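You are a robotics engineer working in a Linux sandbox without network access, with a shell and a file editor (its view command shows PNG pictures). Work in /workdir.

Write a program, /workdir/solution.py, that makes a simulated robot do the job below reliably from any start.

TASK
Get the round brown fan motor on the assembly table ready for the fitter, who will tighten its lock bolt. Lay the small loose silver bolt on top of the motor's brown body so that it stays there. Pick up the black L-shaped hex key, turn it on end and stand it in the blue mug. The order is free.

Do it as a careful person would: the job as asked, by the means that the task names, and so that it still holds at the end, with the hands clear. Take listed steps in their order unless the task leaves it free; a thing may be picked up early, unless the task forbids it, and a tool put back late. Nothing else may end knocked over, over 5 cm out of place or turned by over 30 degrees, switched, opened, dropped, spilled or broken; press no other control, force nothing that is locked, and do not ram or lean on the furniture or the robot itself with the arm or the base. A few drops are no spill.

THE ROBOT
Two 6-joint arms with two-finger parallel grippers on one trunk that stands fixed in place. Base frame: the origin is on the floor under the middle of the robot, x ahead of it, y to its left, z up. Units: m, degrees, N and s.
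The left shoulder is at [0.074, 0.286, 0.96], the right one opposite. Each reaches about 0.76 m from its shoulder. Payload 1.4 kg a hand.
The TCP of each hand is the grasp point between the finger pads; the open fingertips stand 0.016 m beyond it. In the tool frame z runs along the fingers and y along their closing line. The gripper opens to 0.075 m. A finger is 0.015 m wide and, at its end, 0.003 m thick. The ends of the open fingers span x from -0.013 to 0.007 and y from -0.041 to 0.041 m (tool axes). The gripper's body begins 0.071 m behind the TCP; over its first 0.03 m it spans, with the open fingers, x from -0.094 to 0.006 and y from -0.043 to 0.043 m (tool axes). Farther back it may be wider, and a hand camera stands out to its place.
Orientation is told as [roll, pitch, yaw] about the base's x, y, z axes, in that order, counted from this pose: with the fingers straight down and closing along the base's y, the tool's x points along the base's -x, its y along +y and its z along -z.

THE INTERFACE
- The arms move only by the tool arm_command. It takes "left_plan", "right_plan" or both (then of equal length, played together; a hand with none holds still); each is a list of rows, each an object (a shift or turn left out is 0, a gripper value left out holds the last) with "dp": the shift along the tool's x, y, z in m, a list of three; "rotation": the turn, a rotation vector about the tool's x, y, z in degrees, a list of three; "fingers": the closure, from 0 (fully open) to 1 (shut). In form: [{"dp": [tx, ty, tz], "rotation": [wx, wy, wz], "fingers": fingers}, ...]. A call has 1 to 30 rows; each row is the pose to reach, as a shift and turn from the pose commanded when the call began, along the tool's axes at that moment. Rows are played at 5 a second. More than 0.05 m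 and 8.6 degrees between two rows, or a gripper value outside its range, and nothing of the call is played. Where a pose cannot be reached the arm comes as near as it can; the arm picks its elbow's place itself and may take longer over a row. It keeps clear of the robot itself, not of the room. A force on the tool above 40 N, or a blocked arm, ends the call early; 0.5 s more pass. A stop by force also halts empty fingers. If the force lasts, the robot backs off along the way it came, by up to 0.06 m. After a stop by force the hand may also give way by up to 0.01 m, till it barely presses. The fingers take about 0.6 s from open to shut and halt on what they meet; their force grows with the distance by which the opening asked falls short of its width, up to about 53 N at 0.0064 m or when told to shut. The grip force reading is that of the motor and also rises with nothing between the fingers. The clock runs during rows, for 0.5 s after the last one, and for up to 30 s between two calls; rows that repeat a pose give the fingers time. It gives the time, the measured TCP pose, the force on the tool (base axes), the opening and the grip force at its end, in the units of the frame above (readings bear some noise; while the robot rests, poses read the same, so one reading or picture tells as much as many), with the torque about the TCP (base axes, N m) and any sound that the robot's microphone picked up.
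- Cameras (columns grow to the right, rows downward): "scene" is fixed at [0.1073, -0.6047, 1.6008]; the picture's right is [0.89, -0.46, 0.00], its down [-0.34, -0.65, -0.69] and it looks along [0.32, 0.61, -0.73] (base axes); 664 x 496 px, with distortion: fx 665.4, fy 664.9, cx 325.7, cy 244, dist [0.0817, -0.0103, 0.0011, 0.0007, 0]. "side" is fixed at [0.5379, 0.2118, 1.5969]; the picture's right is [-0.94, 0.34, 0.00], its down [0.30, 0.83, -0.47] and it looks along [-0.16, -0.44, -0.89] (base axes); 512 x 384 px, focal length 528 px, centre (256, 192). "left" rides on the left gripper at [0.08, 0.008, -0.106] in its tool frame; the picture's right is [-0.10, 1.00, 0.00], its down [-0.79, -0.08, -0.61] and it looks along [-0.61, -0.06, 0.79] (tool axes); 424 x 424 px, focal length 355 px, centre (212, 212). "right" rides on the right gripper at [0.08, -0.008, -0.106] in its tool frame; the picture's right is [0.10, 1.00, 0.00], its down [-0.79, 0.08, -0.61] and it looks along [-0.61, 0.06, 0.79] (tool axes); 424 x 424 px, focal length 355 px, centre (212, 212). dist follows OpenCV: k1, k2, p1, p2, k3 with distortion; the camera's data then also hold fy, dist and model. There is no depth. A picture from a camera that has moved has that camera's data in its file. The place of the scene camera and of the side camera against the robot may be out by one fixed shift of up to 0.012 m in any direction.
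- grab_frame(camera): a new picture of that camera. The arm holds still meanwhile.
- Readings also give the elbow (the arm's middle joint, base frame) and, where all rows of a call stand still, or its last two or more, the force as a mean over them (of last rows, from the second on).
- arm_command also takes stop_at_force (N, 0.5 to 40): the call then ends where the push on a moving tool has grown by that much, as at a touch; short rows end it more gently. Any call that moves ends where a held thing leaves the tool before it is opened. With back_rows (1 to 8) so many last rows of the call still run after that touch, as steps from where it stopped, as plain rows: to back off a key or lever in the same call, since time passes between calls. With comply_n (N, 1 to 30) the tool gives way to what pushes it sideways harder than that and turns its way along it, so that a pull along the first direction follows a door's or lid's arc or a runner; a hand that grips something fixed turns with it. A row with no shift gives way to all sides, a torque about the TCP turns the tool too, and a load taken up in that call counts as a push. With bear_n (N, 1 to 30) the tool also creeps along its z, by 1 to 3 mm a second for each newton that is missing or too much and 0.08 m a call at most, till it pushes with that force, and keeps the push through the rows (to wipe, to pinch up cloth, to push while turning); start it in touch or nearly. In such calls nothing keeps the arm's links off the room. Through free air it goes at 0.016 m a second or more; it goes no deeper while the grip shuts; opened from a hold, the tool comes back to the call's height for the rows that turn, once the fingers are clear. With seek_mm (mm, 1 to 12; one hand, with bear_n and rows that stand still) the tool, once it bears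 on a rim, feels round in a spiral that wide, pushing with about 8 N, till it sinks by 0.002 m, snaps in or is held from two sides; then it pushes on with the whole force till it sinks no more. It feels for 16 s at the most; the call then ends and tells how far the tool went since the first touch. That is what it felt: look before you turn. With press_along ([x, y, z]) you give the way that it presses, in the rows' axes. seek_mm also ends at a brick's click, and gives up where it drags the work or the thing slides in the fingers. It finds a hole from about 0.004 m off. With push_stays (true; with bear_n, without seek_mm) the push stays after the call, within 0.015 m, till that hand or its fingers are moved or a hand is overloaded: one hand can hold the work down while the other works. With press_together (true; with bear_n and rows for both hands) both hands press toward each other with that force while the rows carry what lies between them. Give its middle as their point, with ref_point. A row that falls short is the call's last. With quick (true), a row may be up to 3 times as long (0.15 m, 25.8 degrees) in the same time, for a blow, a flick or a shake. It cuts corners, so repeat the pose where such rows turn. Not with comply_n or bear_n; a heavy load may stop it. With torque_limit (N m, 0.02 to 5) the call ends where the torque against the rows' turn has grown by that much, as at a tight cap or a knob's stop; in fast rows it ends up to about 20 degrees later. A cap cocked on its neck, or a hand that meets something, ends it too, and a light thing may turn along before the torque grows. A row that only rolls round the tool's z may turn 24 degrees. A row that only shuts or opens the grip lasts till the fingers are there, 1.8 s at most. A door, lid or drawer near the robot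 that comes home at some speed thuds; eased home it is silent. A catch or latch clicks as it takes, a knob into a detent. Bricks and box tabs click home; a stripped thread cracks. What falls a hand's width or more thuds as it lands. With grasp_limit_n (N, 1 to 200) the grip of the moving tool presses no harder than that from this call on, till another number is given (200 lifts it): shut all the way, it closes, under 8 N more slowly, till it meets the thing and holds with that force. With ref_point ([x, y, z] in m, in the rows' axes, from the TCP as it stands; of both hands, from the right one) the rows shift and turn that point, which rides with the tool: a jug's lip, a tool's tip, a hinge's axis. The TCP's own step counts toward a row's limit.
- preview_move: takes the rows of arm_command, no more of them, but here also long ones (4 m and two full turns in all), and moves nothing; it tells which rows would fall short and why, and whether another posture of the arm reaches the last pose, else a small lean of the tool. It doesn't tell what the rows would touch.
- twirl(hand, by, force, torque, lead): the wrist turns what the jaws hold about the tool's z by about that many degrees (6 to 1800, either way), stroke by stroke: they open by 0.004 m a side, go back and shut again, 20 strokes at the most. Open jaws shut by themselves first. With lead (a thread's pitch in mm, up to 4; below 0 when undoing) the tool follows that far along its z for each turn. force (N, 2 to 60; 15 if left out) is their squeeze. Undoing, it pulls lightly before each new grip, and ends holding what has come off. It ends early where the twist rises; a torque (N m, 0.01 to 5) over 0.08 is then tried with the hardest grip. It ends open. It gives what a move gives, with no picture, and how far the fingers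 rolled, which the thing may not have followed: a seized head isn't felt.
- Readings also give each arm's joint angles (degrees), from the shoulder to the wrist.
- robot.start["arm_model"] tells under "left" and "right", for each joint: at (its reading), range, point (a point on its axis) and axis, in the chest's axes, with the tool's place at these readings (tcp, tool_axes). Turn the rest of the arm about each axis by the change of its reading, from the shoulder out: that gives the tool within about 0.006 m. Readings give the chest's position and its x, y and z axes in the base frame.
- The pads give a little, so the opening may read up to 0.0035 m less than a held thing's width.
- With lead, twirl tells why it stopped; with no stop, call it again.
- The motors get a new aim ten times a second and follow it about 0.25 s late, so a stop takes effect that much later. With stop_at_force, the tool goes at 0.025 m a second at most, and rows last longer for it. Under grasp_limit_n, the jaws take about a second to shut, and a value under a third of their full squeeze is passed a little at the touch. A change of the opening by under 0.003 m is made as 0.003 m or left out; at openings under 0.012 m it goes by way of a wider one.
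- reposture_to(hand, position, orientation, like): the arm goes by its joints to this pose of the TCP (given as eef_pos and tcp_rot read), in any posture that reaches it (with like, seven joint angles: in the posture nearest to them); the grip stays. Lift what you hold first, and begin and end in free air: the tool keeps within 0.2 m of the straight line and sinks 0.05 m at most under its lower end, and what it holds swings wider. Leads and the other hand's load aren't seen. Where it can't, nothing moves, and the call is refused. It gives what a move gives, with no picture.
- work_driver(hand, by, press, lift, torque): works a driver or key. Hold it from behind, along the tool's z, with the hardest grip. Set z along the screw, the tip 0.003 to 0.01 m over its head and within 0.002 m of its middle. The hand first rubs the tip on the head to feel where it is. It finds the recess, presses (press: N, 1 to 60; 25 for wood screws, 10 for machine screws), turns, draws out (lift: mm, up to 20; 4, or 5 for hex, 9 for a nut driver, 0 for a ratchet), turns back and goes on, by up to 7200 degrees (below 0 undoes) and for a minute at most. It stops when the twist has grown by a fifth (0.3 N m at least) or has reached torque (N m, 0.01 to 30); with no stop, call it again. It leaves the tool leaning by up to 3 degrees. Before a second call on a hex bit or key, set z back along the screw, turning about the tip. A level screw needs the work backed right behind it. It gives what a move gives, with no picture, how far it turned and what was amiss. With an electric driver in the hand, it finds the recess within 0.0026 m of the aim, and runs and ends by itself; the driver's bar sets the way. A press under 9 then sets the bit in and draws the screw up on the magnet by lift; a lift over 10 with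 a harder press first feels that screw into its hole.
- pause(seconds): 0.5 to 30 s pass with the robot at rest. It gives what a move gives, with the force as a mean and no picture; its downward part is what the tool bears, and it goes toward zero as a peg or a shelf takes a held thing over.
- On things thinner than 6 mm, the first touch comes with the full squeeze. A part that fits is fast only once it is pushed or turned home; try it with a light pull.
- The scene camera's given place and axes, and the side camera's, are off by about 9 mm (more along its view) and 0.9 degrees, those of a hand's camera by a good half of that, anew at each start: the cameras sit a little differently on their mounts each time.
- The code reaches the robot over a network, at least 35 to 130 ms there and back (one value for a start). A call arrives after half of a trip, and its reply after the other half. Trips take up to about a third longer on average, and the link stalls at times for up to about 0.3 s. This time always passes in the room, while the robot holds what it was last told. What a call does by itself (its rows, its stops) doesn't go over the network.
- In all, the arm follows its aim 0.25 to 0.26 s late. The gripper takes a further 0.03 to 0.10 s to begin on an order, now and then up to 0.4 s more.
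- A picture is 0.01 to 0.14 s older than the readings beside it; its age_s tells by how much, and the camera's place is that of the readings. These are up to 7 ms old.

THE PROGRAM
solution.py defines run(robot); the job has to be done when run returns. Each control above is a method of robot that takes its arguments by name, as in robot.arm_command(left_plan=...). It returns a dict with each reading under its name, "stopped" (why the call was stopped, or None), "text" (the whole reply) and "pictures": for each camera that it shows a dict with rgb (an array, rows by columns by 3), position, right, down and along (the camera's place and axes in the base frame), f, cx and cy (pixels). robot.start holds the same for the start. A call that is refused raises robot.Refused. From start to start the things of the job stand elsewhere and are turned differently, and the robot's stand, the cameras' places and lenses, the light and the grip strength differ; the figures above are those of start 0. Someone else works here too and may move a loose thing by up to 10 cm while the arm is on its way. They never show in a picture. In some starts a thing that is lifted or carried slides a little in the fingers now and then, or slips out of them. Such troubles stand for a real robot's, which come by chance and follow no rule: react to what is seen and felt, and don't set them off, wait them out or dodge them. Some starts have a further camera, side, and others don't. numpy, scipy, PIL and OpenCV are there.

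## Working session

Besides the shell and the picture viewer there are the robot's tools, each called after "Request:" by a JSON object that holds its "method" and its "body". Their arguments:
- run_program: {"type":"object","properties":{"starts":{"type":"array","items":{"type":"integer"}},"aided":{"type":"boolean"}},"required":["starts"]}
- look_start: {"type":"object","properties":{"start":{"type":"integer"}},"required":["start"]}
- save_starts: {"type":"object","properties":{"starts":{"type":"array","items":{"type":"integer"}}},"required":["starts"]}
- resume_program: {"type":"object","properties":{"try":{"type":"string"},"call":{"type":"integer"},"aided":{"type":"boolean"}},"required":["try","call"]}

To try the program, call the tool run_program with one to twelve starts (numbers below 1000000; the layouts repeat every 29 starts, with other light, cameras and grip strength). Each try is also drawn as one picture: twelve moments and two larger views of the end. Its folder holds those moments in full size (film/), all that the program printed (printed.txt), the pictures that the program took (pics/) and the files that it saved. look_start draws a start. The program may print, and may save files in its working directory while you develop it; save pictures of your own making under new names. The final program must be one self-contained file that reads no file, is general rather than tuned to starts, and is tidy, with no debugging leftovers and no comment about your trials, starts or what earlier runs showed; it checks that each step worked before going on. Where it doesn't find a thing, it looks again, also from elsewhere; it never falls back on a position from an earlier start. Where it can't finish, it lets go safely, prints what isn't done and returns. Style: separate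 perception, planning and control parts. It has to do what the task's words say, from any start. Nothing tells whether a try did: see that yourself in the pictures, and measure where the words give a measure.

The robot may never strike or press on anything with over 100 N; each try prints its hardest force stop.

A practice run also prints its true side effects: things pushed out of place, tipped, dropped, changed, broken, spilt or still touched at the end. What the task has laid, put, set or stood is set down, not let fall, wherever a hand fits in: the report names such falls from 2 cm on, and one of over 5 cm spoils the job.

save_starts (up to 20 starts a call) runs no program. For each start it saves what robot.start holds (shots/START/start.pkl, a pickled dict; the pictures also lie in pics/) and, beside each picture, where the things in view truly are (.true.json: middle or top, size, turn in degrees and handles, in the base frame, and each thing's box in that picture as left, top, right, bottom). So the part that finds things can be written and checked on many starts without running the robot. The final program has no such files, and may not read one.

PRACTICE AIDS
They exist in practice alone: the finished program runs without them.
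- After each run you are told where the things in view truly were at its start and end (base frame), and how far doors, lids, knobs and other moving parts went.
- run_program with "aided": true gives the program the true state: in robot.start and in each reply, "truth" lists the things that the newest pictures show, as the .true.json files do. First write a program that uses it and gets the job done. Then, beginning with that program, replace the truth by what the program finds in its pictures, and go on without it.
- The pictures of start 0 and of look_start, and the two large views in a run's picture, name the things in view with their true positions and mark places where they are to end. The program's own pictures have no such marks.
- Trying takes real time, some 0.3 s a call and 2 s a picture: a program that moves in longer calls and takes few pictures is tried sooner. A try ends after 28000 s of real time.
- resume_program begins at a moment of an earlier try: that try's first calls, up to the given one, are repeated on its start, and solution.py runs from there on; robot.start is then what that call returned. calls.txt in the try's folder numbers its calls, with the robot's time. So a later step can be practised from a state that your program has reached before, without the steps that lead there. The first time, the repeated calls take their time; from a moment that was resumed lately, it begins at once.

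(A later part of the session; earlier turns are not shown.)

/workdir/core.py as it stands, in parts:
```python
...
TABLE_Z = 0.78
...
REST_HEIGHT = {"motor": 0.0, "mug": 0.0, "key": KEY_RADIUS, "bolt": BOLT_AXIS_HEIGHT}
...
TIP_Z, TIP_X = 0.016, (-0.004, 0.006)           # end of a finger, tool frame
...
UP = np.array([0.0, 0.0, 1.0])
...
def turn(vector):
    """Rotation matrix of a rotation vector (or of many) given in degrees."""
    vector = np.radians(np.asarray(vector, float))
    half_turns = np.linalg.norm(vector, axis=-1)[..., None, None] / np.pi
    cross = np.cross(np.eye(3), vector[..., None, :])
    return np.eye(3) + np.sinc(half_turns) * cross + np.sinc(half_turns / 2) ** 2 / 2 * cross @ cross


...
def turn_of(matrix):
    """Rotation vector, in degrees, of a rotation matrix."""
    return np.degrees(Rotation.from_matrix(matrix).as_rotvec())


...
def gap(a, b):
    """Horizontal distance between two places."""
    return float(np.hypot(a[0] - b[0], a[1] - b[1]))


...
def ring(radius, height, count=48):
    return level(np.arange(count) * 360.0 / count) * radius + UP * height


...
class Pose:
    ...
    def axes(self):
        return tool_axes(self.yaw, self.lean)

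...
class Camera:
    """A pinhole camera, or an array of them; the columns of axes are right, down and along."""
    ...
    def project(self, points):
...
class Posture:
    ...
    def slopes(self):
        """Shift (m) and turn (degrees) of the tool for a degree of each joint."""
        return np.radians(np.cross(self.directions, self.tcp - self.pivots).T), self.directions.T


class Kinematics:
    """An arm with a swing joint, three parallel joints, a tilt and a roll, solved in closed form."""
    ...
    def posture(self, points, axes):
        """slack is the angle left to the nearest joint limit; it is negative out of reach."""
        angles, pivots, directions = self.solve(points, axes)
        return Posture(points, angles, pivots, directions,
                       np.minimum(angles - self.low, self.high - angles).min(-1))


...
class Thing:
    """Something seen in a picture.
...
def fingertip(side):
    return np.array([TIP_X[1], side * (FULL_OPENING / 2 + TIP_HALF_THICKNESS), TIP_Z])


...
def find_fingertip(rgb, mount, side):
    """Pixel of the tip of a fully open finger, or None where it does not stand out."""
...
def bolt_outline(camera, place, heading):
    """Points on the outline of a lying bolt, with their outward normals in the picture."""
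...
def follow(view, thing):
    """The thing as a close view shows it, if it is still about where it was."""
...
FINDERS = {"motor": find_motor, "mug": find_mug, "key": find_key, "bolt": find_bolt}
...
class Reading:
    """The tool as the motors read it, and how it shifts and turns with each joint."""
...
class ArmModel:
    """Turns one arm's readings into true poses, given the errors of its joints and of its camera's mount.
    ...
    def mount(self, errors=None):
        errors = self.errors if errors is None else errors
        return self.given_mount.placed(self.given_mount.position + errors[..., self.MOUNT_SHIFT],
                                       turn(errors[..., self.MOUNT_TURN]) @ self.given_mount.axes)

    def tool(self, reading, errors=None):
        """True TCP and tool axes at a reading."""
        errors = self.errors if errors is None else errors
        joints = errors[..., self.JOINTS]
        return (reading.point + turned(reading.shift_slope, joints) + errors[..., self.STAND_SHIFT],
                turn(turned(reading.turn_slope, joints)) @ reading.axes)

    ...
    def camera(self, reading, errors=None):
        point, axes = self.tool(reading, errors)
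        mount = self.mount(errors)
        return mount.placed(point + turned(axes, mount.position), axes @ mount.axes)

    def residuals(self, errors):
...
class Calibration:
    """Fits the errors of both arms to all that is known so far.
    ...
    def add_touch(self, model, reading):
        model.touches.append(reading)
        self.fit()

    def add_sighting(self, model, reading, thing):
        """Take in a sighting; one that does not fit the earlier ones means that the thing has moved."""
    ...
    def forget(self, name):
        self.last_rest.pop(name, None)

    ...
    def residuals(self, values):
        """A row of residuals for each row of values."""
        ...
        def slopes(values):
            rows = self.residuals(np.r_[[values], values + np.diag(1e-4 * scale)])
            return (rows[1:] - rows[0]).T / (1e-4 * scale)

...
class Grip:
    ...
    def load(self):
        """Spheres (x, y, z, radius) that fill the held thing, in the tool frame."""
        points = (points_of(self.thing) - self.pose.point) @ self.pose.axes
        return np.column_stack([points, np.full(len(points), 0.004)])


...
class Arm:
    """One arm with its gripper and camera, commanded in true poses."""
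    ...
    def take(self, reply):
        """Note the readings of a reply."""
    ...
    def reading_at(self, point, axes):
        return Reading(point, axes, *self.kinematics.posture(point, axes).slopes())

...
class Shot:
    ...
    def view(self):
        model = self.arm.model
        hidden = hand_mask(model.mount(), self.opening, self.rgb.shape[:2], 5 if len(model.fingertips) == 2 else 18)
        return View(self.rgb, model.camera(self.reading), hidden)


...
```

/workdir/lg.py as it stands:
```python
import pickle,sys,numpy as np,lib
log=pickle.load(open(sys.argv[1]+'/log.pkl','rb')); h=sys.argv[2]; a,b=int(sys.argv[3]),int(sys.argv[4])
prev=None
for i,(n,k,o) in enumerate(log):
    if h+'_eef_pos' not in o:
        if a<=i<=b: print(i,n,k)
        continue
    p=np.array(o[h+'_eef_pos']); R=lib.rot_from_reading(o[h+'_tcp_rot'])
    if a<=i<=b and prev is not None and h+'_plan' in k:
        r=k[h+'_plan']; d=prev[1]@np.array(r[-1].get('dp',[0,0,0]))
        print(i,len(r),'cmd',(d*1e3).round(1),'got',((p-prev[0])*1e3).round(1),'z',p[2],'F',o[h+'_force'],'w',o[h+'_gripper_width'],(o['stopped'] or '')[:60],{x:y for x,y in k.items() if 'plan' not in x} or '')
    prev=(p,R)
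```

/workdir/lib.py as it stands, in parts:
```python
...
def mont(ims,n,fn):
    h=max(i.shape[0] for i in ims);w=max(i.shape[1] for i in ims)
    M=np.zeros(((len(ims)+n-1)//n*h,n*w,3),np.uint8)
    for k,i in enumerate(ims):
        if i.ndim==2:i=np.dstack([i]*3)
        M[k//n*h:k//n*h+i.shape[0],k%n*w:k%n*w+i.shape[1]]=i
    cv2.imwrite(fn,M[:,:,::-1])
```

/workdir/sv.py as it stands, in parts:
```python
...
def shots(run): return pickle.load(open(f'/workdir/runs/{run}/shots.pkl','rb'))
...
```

View /workdir/view/a.png

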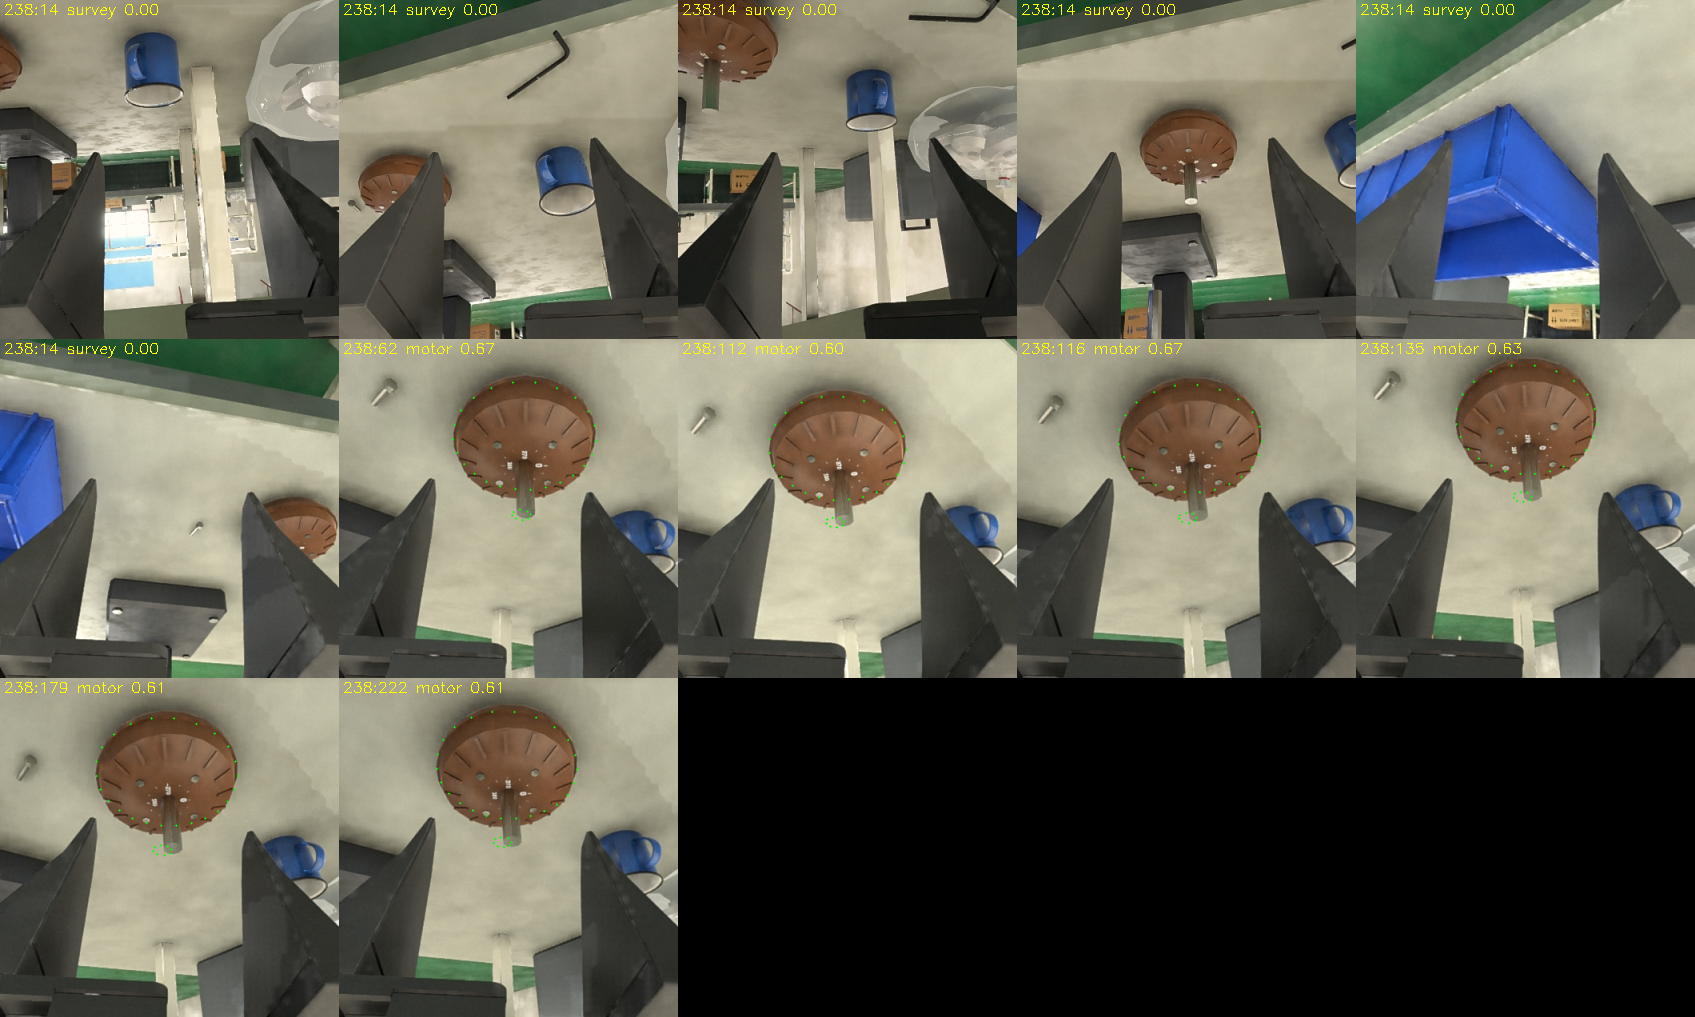

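```bash
cd /workdir && cat > d1.py <<'E'
import pickle,lib,numpy as np,re
log=pickle.load(open('runs/020_start238/log.pkl','rb'))
for i in (77,78,96,239,240):
    t=log[i][2]['text']; print(i,t[t.find('chest axes'):][60:560].replace('\n',' '), log[i][2]['stopped'])
print(log[0][2]['arm_model']['right']['range'])
E
python3 d1.py; cat > cal.py <<'E'
"cal.py run hand: refit the arm model offline, with and without the true places"
import sys,pickle,sv,lib
from core import *
np.set_printoptions(precision=1,suppress=True,linewidth=200)
def data(run,hand,upto=999):
    log=pickle.load(open(f'runs/{run}/log.pkl','rb'))
    class R: start=log[0][2]
    arm=Arm(R,hand); out=[]
    for d in sv.shots(run):
        if d['hand']!=hand or d['i']>upto: continue
        rd=arm.reading_at(*d['read']); v=sv.view(d)
        if d['opening']>.074:
            for s in(-1,1):
                px=find_fingertip(d['rgb'],arm.model.given_mount,s)
                if px is not None: arm.model.fingertips.setdefault(s,[]).append(px)
        for n in (('motor','mug','key','bolt') if d['name']=='survey' else (d['name'],) if d['name'] in FINDERS else ()):
            if n not in d['truth']: continue
            p,h=d['truth'][n]
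            t=FINDERS[n](v,p,.06) if not d.get('confirm') else (d['found'] and follow(v,Thing(n,d['found'][0],d['found'][1],d['near'][2],1.)))
            if t and t.score>.55 and gap(t.place,p)<.06: out.append((d['i'],rd,t,p,h))
    for i,(n,k,o) in enumerate(log[:upto]):
        if 'bear_n' in k.keys() and hand+'_plan' in k and log[i+1][0]=='grab_frame' and o[hand+'_eef_pos'][2]<.83:
            arm.take(o); arm.model.touches.append(arm.reading)
    return arm,out
def res(model,e,S):
    rows=[]
    for i,rd,t,p,h in S:
        cam=model.camera(rd,e); place=np.r_[p[:2],TABLE_Z+REST_HEIGHT[t.name]]
        r=[cam.project(place+turn([0,0,h or 0])@own)-px for own,px in t.marks]
        if t.distance: r.append([(np.linalg.norm(place+t.marks[0][0]-cam.position)/t.distance-1)*133])
        rows.append(np.concatenate(r) if r else np.zeros(0))
    return rows
if __name__=='__main__':
    arm,S=data(sys.argv[1],sys.argv[2],int(sys.argv[3]) if len(sys.argv)>3 else 999); m=arm.model
    f=lambda e:np.concatenate([x.ravel() for x in m.residuals(e[None])]+[r/2 for r in res(m,e,S)])
    r=least_squares(f,m.errors,x_scale=m.SPREAD,loss='huber',f_scale=2.5); e=r.x
    print('cost',2*r.cost,e*np.r_[[1]*9,[1e3]*6]); print([x.ravel() for x in m.residuals(e[None])][1:])
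    for s,x in zip(S,res(m,e,S)): print(s[0],s[2].name,x,arm.kinematics.posture(s[1].point,s[1].axes).joints.round(0))
E
python3 cal.py 020_start238 right 170
```

```text
77 0]] None
78 0]] None
96 0]] None
239 0]] stops so far: 1, the hardest at 40 N None
240 0]] stops so far: 1, the hardest at 40 N None
[[-148.0, 173.0], [-88.0, 118.0], [0.0, 0.0], [2.0, 175.0], [-88.0, 88.0], [2.0, 178.0], [-118.0, 118.0]]
cost 249.3692163857757 [ 0.2  4.6 -7.1  8.9 -2.   1.6  0.4 -0.6  0.2  3.2 -0.5  6.2 -1.9  1.5  0.6]
[array([ 2. , -1.5]), array([-2. , -2.3]), array([1.4]), array([3.6]), array([3.3]), array([1.9]), array([1.5])]
62 motor [-5.   0.4  2.5] [ 31. -59.  53.  75.   0.  -0.]
64 bolt [ 3.8 -3.2] [ 16. -41.  35.  79.   1.  -1.]
66 bolt [1.9 4.9] [  9. -32.  38.  69.  33. -66.]
70 bolt [0.8 2.3] [  8. -28.  31.  75.  34. -70.]
76 bolt [-1.4  3.2] [  9. -23.  28.  76.  35. -74.]
85 bolt [1.6 0.5] [  7. -17.  16.  91.  38. -87.]
93 bolt [ 3.8 -1. ] [  7. -17.  15.  85.  38. -76.]
112 motor [-2.2  0.2  2.5] [ 31. -59.  53.  77.   4.   5.]
114 bolt [ 4.7 -2.2] [ 14. -44.  38.  76.   3.   4.]
116 motor [-3.9 -0.2  1.8] [ 30. -60.  56.  73.   4.   4.]
118 bolt [5.9 0.3] [ 14. -44.  39.  76.   4.   3.]
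120 bolt [-0.3  3.5] [ 11. -32.  36.  70.  25. -55.]
124 bolt [-3.5  2.3] [  5. -27.  28.  84.   9. 104.]
128 bolt [-3.   4.3] [ 11. -38.  45.  64.  30. -59.]
132 bolt [2.8 8. ] [  7. -28.  29.  85.   4. 109.]
135 motor [-4.2  0.   1.2] [ 30. -63.  57.  71.   4.   2.]
137 bolt [2.9 0. ] [ 16. -45.  43.  74.   4.   2.]
139 bolt [-0.2  0.5] [ 12. -32.  36.  71.  25. -56.]
143 bolt [-1.5  3.5] [  5. -28.  29.  83.   8. 105.]
147 bolt [-1.9  7.7] [  9. -41.  53.  57.  35. -58.]
151 bolt [-2.  -3.4] [ 10. -30.  33.  76.  27. -66.]
158 bolt [-0.1 -3.1] [ 11. -23.  26.  79.  28. -76.]
166 bolt [ 0.6 -1.6] [ 11. -24.  28.  75.  27. -71.]
```

```bash
cd /workdir; python3 - <<'E'
import pickle
log=pickle.load(open('/workdir/runs/020_start238/log.pkl','rb'))
print(log[240][2]['text'][-900:]); print([k for k in log[240][2]])
E
```

```text
5]
left_tcp_rot: [-3.2, -11.0, 27.7]
left_force: [0.6, 0.2, 0.0]
left_wrist_torque: [0.0, 0.02, 0.01]
left_gripper_width: 0.0745
left_finger_force: 0.0
left_joint angles: [-54.8, -2.1, 0.0, 99.5, 74.3, 82.1, -26.8]
left_elbow: [0.0661, 0.308, 1.2238]
right_eef_pos: [0.6021, -0.1745, 0.8673]
right_tcp_rot: [-8.1, 7.1, 111.0]
right_force: [-6.3, -1.3, -0.8]
right_wrist_torque: [0.16, -0.72, 0.05]
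right_gripper_width: 0.0349
right_finger_force: 56.2
right_joint angles: [19.6, 72.0, 0.0, 18.6, 81.0, 96.8, -92.5]
right_elbow: [0.315, -0.2089, 1.0421]
right hand out of reach, approached as far as the arm can: row 1 (row 1: joint 4 at its end (1 is at the shoulder); short by 0.011 m and 7.0 degrees)
right joints allow a turn about the tool's z of: [0.0, -20.0]
chest position: [-0.0, 0.0, 0.9601]
chest axes: [[1.0, 0.0, 0.0], [0.0, 1.0, 0.0], [0.0, 0.0, 1.0]]
stops so far: 1, the hardest at 40 N
['stopped', 'text', 'time', 'left_eef_pos', 'left_tcp_rot', 'left_force', 'left_wrist_torque', 'left_gripper_width', 'left_finger_force', 'left_joint angles', 'left_elbow', 'right_eef_pos', 'right_tcp_rot', 'right_force', 'right_wrist_torque', 'right_gripper_width', 'right_finger_force', 'right_joint angles', 'right_elbow', 'right hand out of reach, approached as far as the arm can', "right joints allow a turn about the tool's z of", 'chest position', 'chest axes', 'stops so far', 'truth', 'pictures']
```

```bash
cd /workdir && cat > d2.py <<'E'
"mug and motor displacement per call, from the truth"
import sys,glob,pickle,numpy as np
for r in sorted(sum((glob.glob(f'runs/{a}*') for a in sys.argv[1:]),[])):
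    log=pickle.load(open(r+'/log.pkl','rb')); last={}; out=[]
    for i,(n,k,o) in enumerate(log):
        for t in o.get('truth') or []:
            if t['name'] in('enamel mug','fan motor') and 'centre' in t:
                c=np.array(t['centre']); y=t['yaw']
                if t['name']=='enamel mug': c=c-.016*np.array([np.cos(np.radians(y)),np.sin(np.radians(y)),0])
                if t['name'] in last:
                    d=c-last[t['name']][0]; dy=(y-last[t['name']][1]+180)%360-180
                    if np.linalg.norm(d)>.0021 or abs(dy)>2: out.append(f"{t['name'][-3:]}@{last[t['name']][2]}-{i} {(d[:2]*1e3).round().astype(int)} {dy:.0f}°")
                last[t['name']]=(c,y,i)
    if out: print(r[5:],' | '.join(out))
E
python3 d2.py 016 017 019 020; grep -E "mug|lower|feel|wall|closed" runs/020_start237/trace.txt | cut -c1-150 | sed 's/  */ /g' | sed -n 4,22p
```

```text
016_start175 mug@49-50 [ 2 -1] 0°
016_start177 tor@89-90 [48 34] 0°
017_start184 mug@48-49 [-8 -5] 0°
017_start186 tor@14-15 [ 17 -90] 0°
017_start191 mug@101-102 [2 1] 0°
019_start184 mug@63-64 [-54 -35] 7° | mug@84-85 [-3 -2] 0°
019_start231 tor@54-55 [-14 -52] 1°
020_start184 mug@51-52 [-6 -4] 0°
020_start233 tor@14-15 [35 49] 1°
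020_start237 mug@54-55 [-13  -2] 13°
26 lower (0.418 0.017 0.796 y90 l0) miss [ 0.3 0.3 29.3]
31 lower (0.415 0.019 0.796 y89 l0) miss [0.5 0.8 9.2]
33 feel True miss [0.2 0.3 7.1] F [6.7 8.7 4.7] w 0.026
35 closed right key 0.0042 rev 0 worth 0.19 (0.421 0.023 0.797 y89 l1)
40 glance right mug [0.66 0.136 0.778] h0 s0.81 err[15. 5. -2.] (0.567 0.072 0.920 y36 l50) mis44 n3 t2
44 lower (0.644 0.140 0.867 y36 l79) miss [ 3.1 1.8 86.7]
47 feel False miss [ 2.7 2.7 44.2] F [-2.8 -2.4 1.8] w 0.0042
48 lower (0.644 0.140 0.867 y36 l79) miss [ 0.8 1.9 28.8]
50 lower (0.650 0.145 0.867 y36 l79) miss [ 2.1 2.2 11. ]
52 feel True miss [6.7 4.6 7.1] F [-7.6 -5.6 5. ] w 0.0042
53 wall True [26. 26. 26.] [26. 26. 26.] [[0.654, 0.139, 0.831], -145.0, 80, [0.784, 0.878]]
60 glance right mug [0.648 0.131 0.78 ] h0 s0.76 err[16. 3. -0.] (0.577 0.087 0.924 y36 l52) mis44 n4 t2
60 key_in_mug 1.0 [[0.646, 0.144, 0.829], -134.0, 70, [0.783, 0.874]]
69 lower (0.442 -0.316 0.797 y37 l10) miss [ 4.4 -1. 42.6]
74 lower (0.442 -0.318 0.797 y37 l10) miss [-0.7 -0.9 6.2]
76 feel True miss [-0.5 -1.2 0.1] F [-2.7 0.2 5.3] w 0.06
78 closed right bolt 0.0349 rev 1 worth 1.0 (0.441 -0.319 0.797 y37 l10)
84 lower (0.554 -0.134 0.850 y19 l30) miss [ 3. -3.3 37.5]
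88 lower (0.555 -0.136 0.850 y19 l30) miss [ 2.5 -0.2 7.2]
```

```bash
cd /workdir && python3 lg.py runs/020_start237 right 49 58 | cut -c1-100; python3 - <<'E'
import pickle
for r,a,b in(('020_start237',50,58),('020_start184',47,55)):
    log=pickle.load(open(f'/workdir/runs/{r}/log.pkl','rb'))
    for i in range(a,b):
        o=log[i][2]
        if 'right_eef_pos' in o: print(i,o['right_eef_pos'],o['right_tcp_rot'],o['right_joint angles'],[(t['name'][-3:],t['centre'],t.get('tilt')) for t in o['truth'] if t['name'] in('hex key','enamel mug')])
E
head -70 runs/020_start237/calls.txt | tail -14 | cut -c1-120; cat src/x5_tail.py
```

```text
49 1 cmd [ 7.1  3.6 -9.5] got [  6.4   2.8 -12.4] z 0.8616 F [-12.9, -10.1, 2.6] w 0.0042  
50 1 cmd [ 0.6  0.7 -6.1] got [ 1.5  2.2 -5.5] z 0.8561 F [-13.6, -10.5, 2.3] w 0.0042  
51 5 cmd [0. 0. 0.] got [ 2.2  0.7 -3.7] z 0.8524 F [-5.4, -4.5, 2.7] w 0.0042  {'bear_n': 2, 'press
52 5 cmd [0. 0. 0.] got [ 3.1  2.1 -0.5] z 0.8519 F [-7.6, -5.6, 5.0] w 0.0042  {'bear_n': 2, 'press
53 grab_frame {'camera': 'right'}
54 2 cmd [0. 0. 0.] got [-1.  -0.3 -1.9] z 0.85 F [-5.7, -4.3, 2.4] w 0.0143  
55 3 cmd [-16.6 -12.   17.7] got [-18.8 -13.4  -9.5] z 0.8405 F [9.8, 6.9, -4.0] w 0.0143  
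56 6 cmd [-14.7 -10.6  48.1] got [-15.  -10.5  47.9] z 0.8884 F [6.1, 3.2, -2.0] w 0.0143  
57 2 cmd [0. 0. 0.] got [-0.9 -1.5 -3. ] z 0.8854 F [3.9, 1.7, -1.5] w 0.075  
58 1 cmd [ 1.6  1.  32.2] got [ 2.   1.2 26.3] z 0.9117 F [-6.6, -5.2, -1.8] w 0.075  
50 [0.6483, 0.1374, 0.8561] [0.7, -74.6, 35.0] [36.8, 73.0, 0.0, 48.1, -15.6, 91.0, 0.5] [('key', [0.648, 0.134, 0.834], 78), ('mug', [0.644, 0.115, 0.82], 0)]
51 [0.6505, 0.1381, 0.8524] [1.0, -75.6, 34.8] [36.8, 74.0, 0.0, 47.8, -17.4, 91.0, 0.5] [('key', [0.65, 0.136, 0.831], 79), ('mug', [0.644, 0.115, 0.82], 0)]
52 [0.6536, 0.1402, 0.8519] [1.2, -77.2, 34.5] [36.8, 75.1, 0.0, 47.2, -19.5, 91.0, 0.5] [('key', [0.654, 0.139, 0.831], 80), ('mug', [0.644, 0.115, 0.82], 0)]
54 [0.6526, 0.1399, 0.85] [1.1, -76.7, 34.7] [36.8, 75.1, 0.0, 47.2, -18.9, 91.0, 0.5] [('key', [0.661, 0.143, 0.829], 70), ('mug', [0.644, 0.115, 0.82], 0)]
55 [0.6338, 0.1265, 0.8405] [1.1, -74.2, 34.9] [36.7, 69.1, 0.0, 59.5, -22.8, 90.7, 0.5] [('key', [0.646, 0.144, 0.829], 70), ('mug', [0.635, 0.113, 0.82], 0)]
56 [0.6188, 0.116, 0.8884] [0.8, -74.5, 35.3] [36.8, 58.8, 0.0, 68.7, -22.0, 90.6, 0.4] [('key', [0.646, 0.144, 0.829], 70), ('mug', [0.635, 0.113, 0.82], 0)]
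57 [0.6179, 0.1145, 0.8854] [0.3, -73.8, 35.4] [36.8, 58.8, 0.0, 68.7, -21.3, 91.0, 0.4] [('key', [0.646, 0.144, 0.829], 70), ('mug', [0.635, 0.113, 0.82], 0)]
47 [0.6444, 0.0899, 0.8754] [3.4, -70.0, 28.9] [33.9, 62.3, 0.0, 60.9, -13.2, 91.4, 1.7] [('key', [0.645, 0.096, 0.832], 72), ('mug', [0.659, 0.082, 0.82], 0)]
48 [0.647, 0.0918, 0.8734] [3.7, -71.3, 28.5] [33.9, 63.2, 0.0, 60.9, -15.4, 91.4, 1.7] [('key', [0.648, 0.098, 0.83], 73), ('mug', [0.659, 0.082, 0.82], 0)]
49 [0.6491, 0.093, 0.8729] [4.1, -72.4, 28.2] [33.9, 63.7, 0.0, 61.0, -17.1, 91.4, 1.7] [('key', [0.651, 0.1, 0.83], 74), ('mug', [0.659, 0.082, 0.82], 0)]
51 [0.6495, 0.0923, 0.8729] [4.1, -72.4, 28.1] [33.9, 63.7, 0.0, 61.0, -17.1, 91.3, 1.7] [('key', [0.668, 0.1, 0.82], 104), ('mug', [0.659, 0.082, 0.82], 0)]
52 [0.6308, 0.0792, 0.8668] [3.3, -70.0, 28.9] [33.8, 58.8, 0.0, 70.1, -18.9, 91.3, 1.7] [('key', [0.661, 0.098, 0.82], 102), ('mug', [0.653, 0.078, 0.82], 0)]
53 [0.6312, 0.0798, 0.8891] [4.3, -71.7, 27.9] [33.8, 56.4, 0.0, 70.7, -18.9, 91.4, 1.9] [('key', [0.661, 0.098, 0.82], 102), ('mug', [0.653, 0.078, 0.82], 0)]
54 [0.6183, 0.0709, 0.9477] [4.6, -72.6, 27.6] [33.8, 47.3, 0.0, 74.5, -14.4, 91.3, 1.9] [('key', [0.661, 0.098, 0.82], 102), ('mug', [0.653, 0.078, 0.82], 0)]
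57 74.6 s arm_command
58 75.6 s arm_command
59 77.0 s arm_command
60 77.0 s grab_frame
61 80.2 s arm_command
62 80.2 s grab_frame
63 82.3 s arm_command
64 82.4 s grab_frame
65 85.3 s arm_command
66 85.4 s grab_frame
67 87.0 s arm_command
68 87.8 s arm_command
69 88.7 s arm_command
70 88.8 s grab_frame
import re
def run(robot):
    b=Bench(robot); arm=b.arms['left']; out=[]
    b.park(b.arms['right'])
    arm.move(Pose(np.array([.38,.25,1.0]),0,20))
    for lean in(0,40,65):
      for y in(0.05,0.18,0.30,0.45):
        line=f'l{lean} y{y}:'
        for z in(.82,.87,.92,.97,1.02):
            xs=np.arange(.42,.13,-.01)
            rows=[arm.row(Pose(np.array([x,y,z]),0,lean)) for x in xs]
            t=robot.preview_move(left_plan=rows)['text']
            m=re.search(r'row (\d+): ([^;)]*)',t)
            line+=f' z{z}:'+(f'{xs[int(m[1])-1]:.2f}{"B" if "body" in m[2] else "?"}' if m else '-')
            out.append(t)
        print(line)
    open('t.txt','w').write('\n\n'.join(out))
```

```bash
cd /workdir
cat > cd1.py <<'E'
"collect calibration data of aided runs"
import glob,pickle,cal,os
from core import *
from multiprocessing import Pool
def one(a):
    run,hand=a
    arm,S=cal.data(run,hand)
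    log=pickle.load(open(f'runs/{run}/log.pkl','rb'))
    q=np.array(log[0][2][hand+'_joint angles'])[Kinematics.JOINTS]; d=np.zeros(6); dirs=[]; qs=[]; F=[]
    for n,k,o in log:
        if hand+'_joint angles' in o:
            q2=np.array(o[hand+'_joint angles'])[Kinematics.JOINTS]; d=np.clip(d+(q2-q)/1.0,-1,1); q=q2
        dirs.append(d); qs.append(q)
    touches=[]
    for i,(n,k,o) in enumerate(log[:-1]):
        if 'bear_n' in k and hand+'_plan' in k and log[i+1][0]=='grab_frame' and o[hand+'_eef_pos'][2]<.83:
            arm.take(o); touches.append((i,arm.reading))
    # the call of each survey picture
    pics=[i for i,(n,k,o) in enumerate(log) if k.get('camera')==hand]
    P={}
    for i in pics:
        j=i
        while hand+'_eef_pos' not in log[j][2]: j-=1
        P[i]=np.array(log[j][2][hand+'_eef_pos'])
    S=[(min([j for j in pics if j<=s[0]],key=lambda j:np.linalg.norm(P[j]-s[1].point)),*s[1:]) for s in S]
    return dict(run=run,hand=hand,model=arm.model,kin=arm.kinematics,S=S,touches=touches,dirs=np.array(dirs),qs=np.array(qs))
if __name__=='__main__':
    runs=[r[5:] for r in sorted(glob.glob('runs/01[679]_*')+glob.glob('runs/02*'))]
    with Pool(2) as p: D=p.map(one,[(r,h) for r in runs for h in('left','right')])
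    pickle.dump(D,open('caldata.pkl','wb')); print(len(D),sum(len(d['S']) for d in D))
E
time OMP_NUM_THREADS=1 python3 cd1.py
```

```text
80 1174
real	1m33.481s
user	2m45.068s
sys	0m1.362s
```

```bash
cd /workdir && cat > cd2.py <<'E'
import pickle,sys
from core import *
from multiprocessing import Pool
np.set_printoptions(precision=2,suppress=True,linewidth=200)
D=[d for d in pickle.load(open('caldata.pkl','rb')) if len(d['S'])>=6]
def torque(kin,rd):
    P=kin.posture(rd.point,rd.axes); pv,dr=P.pivots,P.directions
    hand=rd.point+rd.axes@[-.025,0,-.11]
    masses=[((pv[1]+pv[2])/2,1.5,1),((pv[2]+pv[3])/2,1.0,2),(pv[4],.45,3),(hand,.9,5)]
    return np.array([sum(m*9.81*np.cross(c-pv[j],-UP)@dr[j] for c,m,last in masses if last>=j) for j in range(6)])
def feats(d,i,rd,kin):
    t=torque(kin,rd); sg=np.array([1,-1,1,1,-1,1.])
    return t,d['dirs'][i]
def fit(a):
    d,var=a; m=d['model']; kin=d['kin']
    S=[(rd,t,p,h,*feats(d,i,rd,kin)) for i,rd,t,p,h in d['S'] if t.marks]
    T=[(rd,*feats(d,i,rd,kin)) for i,rd in d['touches']]
    spread=np.r_[m.SPREAD*np.r_[[2]*6,[1]*9],np.array([1e-6,.2,.3,1,1,1])*('f' in var)+1e-6,np.array([.5]*6)*('b' in var)+1e-6,np.array([1e-6,1e-6,1e-6,1,1,1])*('s' in var)+1e-6]
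    def err(E,t,dr):
        e=E[:,:15].copy(); e[:,:6]+=E[:,15:21]*t+E[:,21:27]*dr+E[:,27:33]*np.tanh(t/.05); return e
    def R(E):
        out=[E/spread]
        for side,px in m.fingertips.items(): out.append((m.mount(E[:,:15]).project(fingertip(side))-np.median(px,0))/.7)
        for rd,t,dr in T:
            p,ax=m.tool(rd,err(E,t,dr)); tips=np.array([[x,y,TIP_Z] for x in TIP_X for y in (0,)])
            out.append((p[:,2:]+(ax[:,2]@tips.T).min(1,keepdims=True)-TABLE_Z)/.0012)
        for rd,th,p,h,t,dr in S:
            cam=m.camera(rd,err(E,t,dr)); place=np.r_[p[:2],TABLE_Z+REST_HEIGHT[th.name]]
            for own,px in th.marks: out.append((cam.project(place+turn([0,0,h or 0])@own)-px)/2)
            if th.distance: out.append((np.linalg.norm(place+th.marks[0][0]-cam.position,axis=1,keepdims=True)/th.distance-1)/.015)
        return np.concatenate(out,1)
    def J(x):
        r=R(np.r_[[x],x+np.diag(1e-4*spread)]); return (r[1:]-r[0]).T/(1e-4*spread)
    r=least_squares(lambda x:R(x[None])[0],np.zeros(33),J,x_scale=spread,loss='huber',f_scale=2.5,max_nfev=30)
    return 2*r.cost,len(r.fun)-33,r.x
if __name__=='__main__':
    for var in('','f','b','s','fb','fbs'):
        with Pool(2) as p: O=p.map(fit,[(d,var) for d in D])
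        c=np.array([o[0] for o in O]); n=np.array([o[1] for o in O]); X=np.array([o[2] for o in O])
        print(repr(var),'cost/n',(c.sum()/n.sum()).round(2),'pcts',np.percentile(c/n,[10,50,90,100]))
        print('  off',X[:,:6].mean(0),X[:,:6].std(0))
        for k,nm in((15,'f'),(21,'b'),(27,'s')):
            if nm in var: print('  ',nm,X[:,k:k+6].mean(0),X[:,k:k+6].std(0))
        if var=='': print([(d['run'][-3:],d['hand'][0],round(x,1)) for d,x in zip(D,c/n) if x>1.6])
E
time OMP_NUM_THREADS=1 python3 cd2.py
```

```text
'' cost/n 1.49 pcts [ 0.4   0.78  2.91 13.05]
  off [-0.19  0.41 -0.23  0.61  0.31  0.48] [0.57 1.03 1.47 2.97 1.16 2.4 ]
[('174', 'r', np.float64(2.0)), ('175', 'l', np.float64(2.9)), ('179', 'l', np.float64(9.6)), ('180', 'r', np.float64(3.7)), ('183', 'l', np.float64(1.8)), ('185', 'r', np.float64(13.1)), ('189', 'l', np.float64(4.6)), ('191', 'l', np.float64(2.4)), ('195', 'l', np.float64(3.2)), ('218', 'l', np.float64(5.1)), ('195', 'l', np.float64(2.9)), ('195', 'r', np.float64(1.7)), ('198', 'l', np.float64(2.4)), ('232', 'r', np.float64(1.9)), ('233', 'r', np.float64(1.8)), ('237', 'r', np.float64(1.7)), ('238', 'r', np.float64(4.2))]
'f' cost/n 1.31 pcts [ 0.36  0.64  2.62 12.28]
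  off [-0.21 -0.41  0.14  0.45  0.36  0.43] [0.61 0.91 1.01 2.65 1.14 2.38]
   f [ 0.    0.06 -0.    0.14  0.35 -0.  ] [0.   0.06 0.14 0.49 1.   0.02]
'b' cost/n 1.18 pcts [ 0.24  0.6   2.15 12.19]
  off [-0.12  0.36 -0.2   0.48  0.3   0.52] [0.62 1.04 1.48 2.81 1.23 2.3 ]
   b [-0.02 -0.04 -0.02 -0.03 -0.07 -0.02] [0.21 0.09 0.07 0.08 0.16 0.21]
's' cost/n 1.29 pcts [0.35 0.67 2.83 8.29]
  off [-0.17  0.45 -0.31  0.66  0.31  0.46] [0.64 0.99 1.39 2.77 1.18 2.46]
   s [ 0.    0.   -0.   -0.    0.03 -0.01] [0.   0.   0.   0.34 0.74 0.21]
'fb' cost/n 1.03 pcts [ 0.23  0.51  1.9  10.72]
  off [-0.16 -0.28  0.08  0.34  0.34  0.45] [0.67 1.03 1.07 2.58 1.24 2.31]
   f [-0.    0.05 -0.01  0.05  0.29 -0.  ] [0.   0.06 0.13 0.63 0.66 0.01]
   b [-0.03 -0.04 -0.01 -0.03 -0.08 -0.02] [0.22 0.09 0.07 0.08 0.17 0.19]
'fbs' cost/n 0.93 pcts [0.21 0.46 1.78 7.55]
  off [-0.15 -0.22 -0.01  0.41  0.33  0.44] [0.7  1.   1.   2.46 1.21 2.39]
   f [-0.    0.05 -0.01  0.07  0.09 -0.  ] [0.   0.05 0.12 0.48 0.39 0.01]
   b [-0.03 -0.05 -0.02 -0.03 -0.05 -0.01] [0.22 0.09 0.07 0.1  0.17 0.23]
   s [ 0.   -0.   -0.   -0.03  0.08 -0.02] [0.   0.   0.   0.36 0.65 0.18]
real	0m24.625s
user	0m45.539s
sys	0m0.194s
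```

```bash
cd /workdir && python3 - <<'E'
import re
s=open('cal.py').read()
s=s.replace("if t and t.score>.55 and gap(t.place,p)<.06: out.append((d['i'],rd,t,p,h))","if t and t.score>.55 and gap(t.place,p)<.045:\n                t.kind='confirm' if d.get('confirm') else 'survey' if d['name']=='survey' else 'glance'; out.append((d['i'],rd,t,p,h))")
open('cal.py','w').write(s)
E
OMP_NUM_THREADS=1 python3 cd1.py; cat > cd3.py <<'E'
"online calibration replayed, against the truth fit"
import pickle,sys,copy,cd2,core
from core import *
from multiprocessing import Pool
np.set_printoptions(precision=1,suppress=True,linewidth=200)
D=pickle.load(open('caldata.pkl','rb'))
def ref(d):
    if len(d['S'])<5: return None
    c,n,x=cd2.fit((d,'')); return x[:15] if c/n<5 else None
def replay(a):
    pair,refs,opt=a
    ArmModel.SPREAD=np.r_[opt['spread'],np.repeat([.5,.005,.002],3)]; Calibration.MISFIT_OF_MOVED_THING=opt.get('mis',16)
    ms=[ArmModel(d['model'].given_mount) for d in pair]; C=Calibration(ms); ev=[]
    for m,d,r in zip(ms,pair,refs):
        m.fingertips=d['model'].fingertips
        ev+=[(s[0],0,m,d,r,s) for s in d['S']]+[(t[0],1,m,d,r,t) for t in d['touches']]
    C.fit(); out=[]; false=0; lastp={}; done=set()
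    for i,kind,m,d,r,s in sorted(ev,key=lambda e:e[:2]):
        if kind:
            C.add_touch(m,s[1]); continue
        _,rd,t,p,h=s
        if t.kind=='confirm':
            if r is not None and rd.point[2]<.83 and (t.name,tuple(p)) not in done:
                done.add((t.name,tuple(p)))
                w=turn_of(m.tool(rd)[1]@m.tool(rd,r)[1].T); ax=m.tool(rd)[1]; y=ax[:,1]; out.append((d['run'][-3:],t.name,w@np.cross(y,UP),w@y))
            if not opt.get('confirm') or not t.marks: continue
        if t.kind=='survey' and t.name=='bolt': continue
        if not opt.get('up'): t=copy.copy(t); t.upright=None
        n=len(C.rests); moved=t.name not in lastp or gap(lastp[t.name],p)>.003; lastp[t.name]=p
        if moved: C.forget(t.name)
        C.add_sighting(m,rd,t); false+=len(C.rests)>n and not moved
    return out,false
if __name__=='__main__':
    with Pool(2) as p: R=p.map(ref,D)
    for opt in eval(sys.argv[1]):
        with Pool(2) as p: O=p.map(replay,[(D[k:k+2],R[k:k+2],opt) for k in range(0,len(D),2)])
        L=sum((o[0] for o in O),[]); E=np.abs(np.array([l[2:] for l in L]))
        print(opt,'n',len(L),'roll',np.percentile(E[:,0],[50,90,100]),'pitch',np.percentile(E[:,1],[50,90,100]),'false moves',sum(o[1] for o in O),[(l[0],l[1][0],round(float(l[2]),1),round(float(l[3]),1)) for l in L if max(abs(l[2]),abs(l[3]))>2.8],flush=True)
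E
time OMP_NUM_THREADS=1 python3 cd3.py "[dict(spread=[.8,.8,.8,1.6,1.6,2.4]),dict(spread=[.7,1,1.1,2.8,1.3,2.5]),dict(spread=[.7,1,1.1,2.8,1.3,2.5],mis=30),dict(spread=[.7,1,1.1,2.8,1.3,2.5],mis=30,confirm=1)]"
```

```text
80 1168
{'spread': [0.8, 0.8, 0.8, 1.6, 1.6, 2.4]} n 101 roll [0.3 1.1 8.1] pitch [0.2 0.8 4.9] false moves 8 [('180', 'b', -6.1, -0.5), ('187', 'b', -3.1, -0.5), ('216', 'b', -3.1, -0.8), ('238', 'b', -7.8, 1.6), ('238', 'b', -8.1, 3.0), ('238', 'b', -6.9, 2.3), ('238', 'b', -3.1, -4.9), ('238', 'b', -3.7, 2.2)]
{'spread': [0.7, 1, 1.1, 2.8, 1.3, 2.5]} n 101 roll [0.3 1.  8.1] pitch [0.2 0.7 4.8] false moves 8 [('180', 'b', -6.0, -0.6), ('187', 'b', -3.1, -0.6), ('216', 'b', -3.1, -0.8), ('238', 'b', -7.6, 1.3), ('238', 'b', -8.1, 2.6), ('238', 'b', -6.7, 2.1), ('238', 'b', -3.0, -4.8), ('238', 'b', -3.7, 2.2)]
{'spread': [0.7, 1, 1.1, 2.8, 1.3, 2.5], 'mis': 30} n 101 roll [0.3 1.  8.1] pitch [0.2 0.7 4.1] false moves 4 [('180', 'b', -6.0, -0.6), ('187', 'b', -3.1, -0.6), ('216', 'b', -3.1, -0.8), ('238', 'b', -7.6, 1.3), ('238', 'b', -8.1, 2.6), ('238', 'b', -5.1, 0.8), ('238', 'b', -0.1, -4.1), ('238', 'b', -4.0, 0.5)]
{'spread': [0.7, 1, 1.1, 2.8, 1.3, 2.5], 'mis': 30, 'confirm': 1} n 101 roll [0.3 1.1 7.7] pitch [0.2 0.7 3.8] false moves 2 [('180', 'b', -5.7, -0.5), ('187', 'b', -3.2, -0.7), ('216', 'b', -3.1, -0.9), ('238', 'b', -7.7, 1.2), ('238', 'b', -6.6, 2.8), ('238', 'b', -5.2, 0.4), ('238', 'b', -0.1, -3.8), ('238', 'b', -3.3, 0.3)]
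real	1m10.337s
user	2m0.666s
sys	0m0.225s
```

```bash
cd /workdir && cat > d1.py <<'E'
import pickle,sv,lib,cd2
from core import *
np.set_printoptions(precision=1,suppress=True,linewidth=200)
D=pickle.load(open('caldata.pkl','rb')); ims=[]
for d in D:
    if d['run'] in('020_start238','017_start180','019_start216') and d['hand']=='right':
        c,n,x=cd2.fit((d,'')); print(d['run'],round(c/n,1),x[:15]*np.r_[[1]*9,[1e3]*6]); m=d['model']
        k=0
        for s in sv.shots(d['run']):
            if s['hand']=='right' and (s['name']=='bolt' and s.get('confirm') and k<2 or s['name']=='motor' and k==0):
                k+=s['name']=='bolt'
                rd=Reading(*s['read'],*d['kin'].posture(*s['read']).slopes()); im=s['rgb'].copy()
                for cam,col in((Camera(*s['cam']),(255,0,0)),(m.camera(rd,x[:15]),(0,255,0))):
                    P=[np.r_[ring(.0718,.032,36),np.linspace(.057,.115,8)[:,None]*UP]+s['truth']['motor'][0],np.r_[ring(.043,.0785,16),ring(.037,0,16)]+s['truth']['mug'][0],bolt_outline(cam,s['truth']['bolt'][0],s['truth']['bolt'][1])[0][::2]]
                    for u in cam.project(np.concatenate(P)):
                        if abs(u).max()<1e3: cv2.circle(im,tuple(np.rint(u).astype(int)),1,col,-1)
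                cv2.putText(im,f"{d['run'][-3:]}:{s['i']}",(3,14),0,.5,(255,255,0),1); ims.append(im)
lib.mont(ims[:12],4,'view/a.png')
E
python3 d1.py
```

```text
017_start180 3.7 [-1.4  2.2 -2.6  6.4 -0.1  6.9 -0.2 -0.5 -0.4 -2.6  4.6  6.4  3.4  4.3  0.6]
019_start216 0.7 [-0.8  1.4 -1.8  2.8  0.1  2.7  0.2  0.2 -0.1  0.8 -0.3 -5.9  2.7  0.9  0.2]
020_start238 4.2 [-1.1  5.8 -8.9 10.4  0.   1.9  0.4 -0.6  0.3  3.8 -0.5  5.9 -1.8  2.9  3.1]
```

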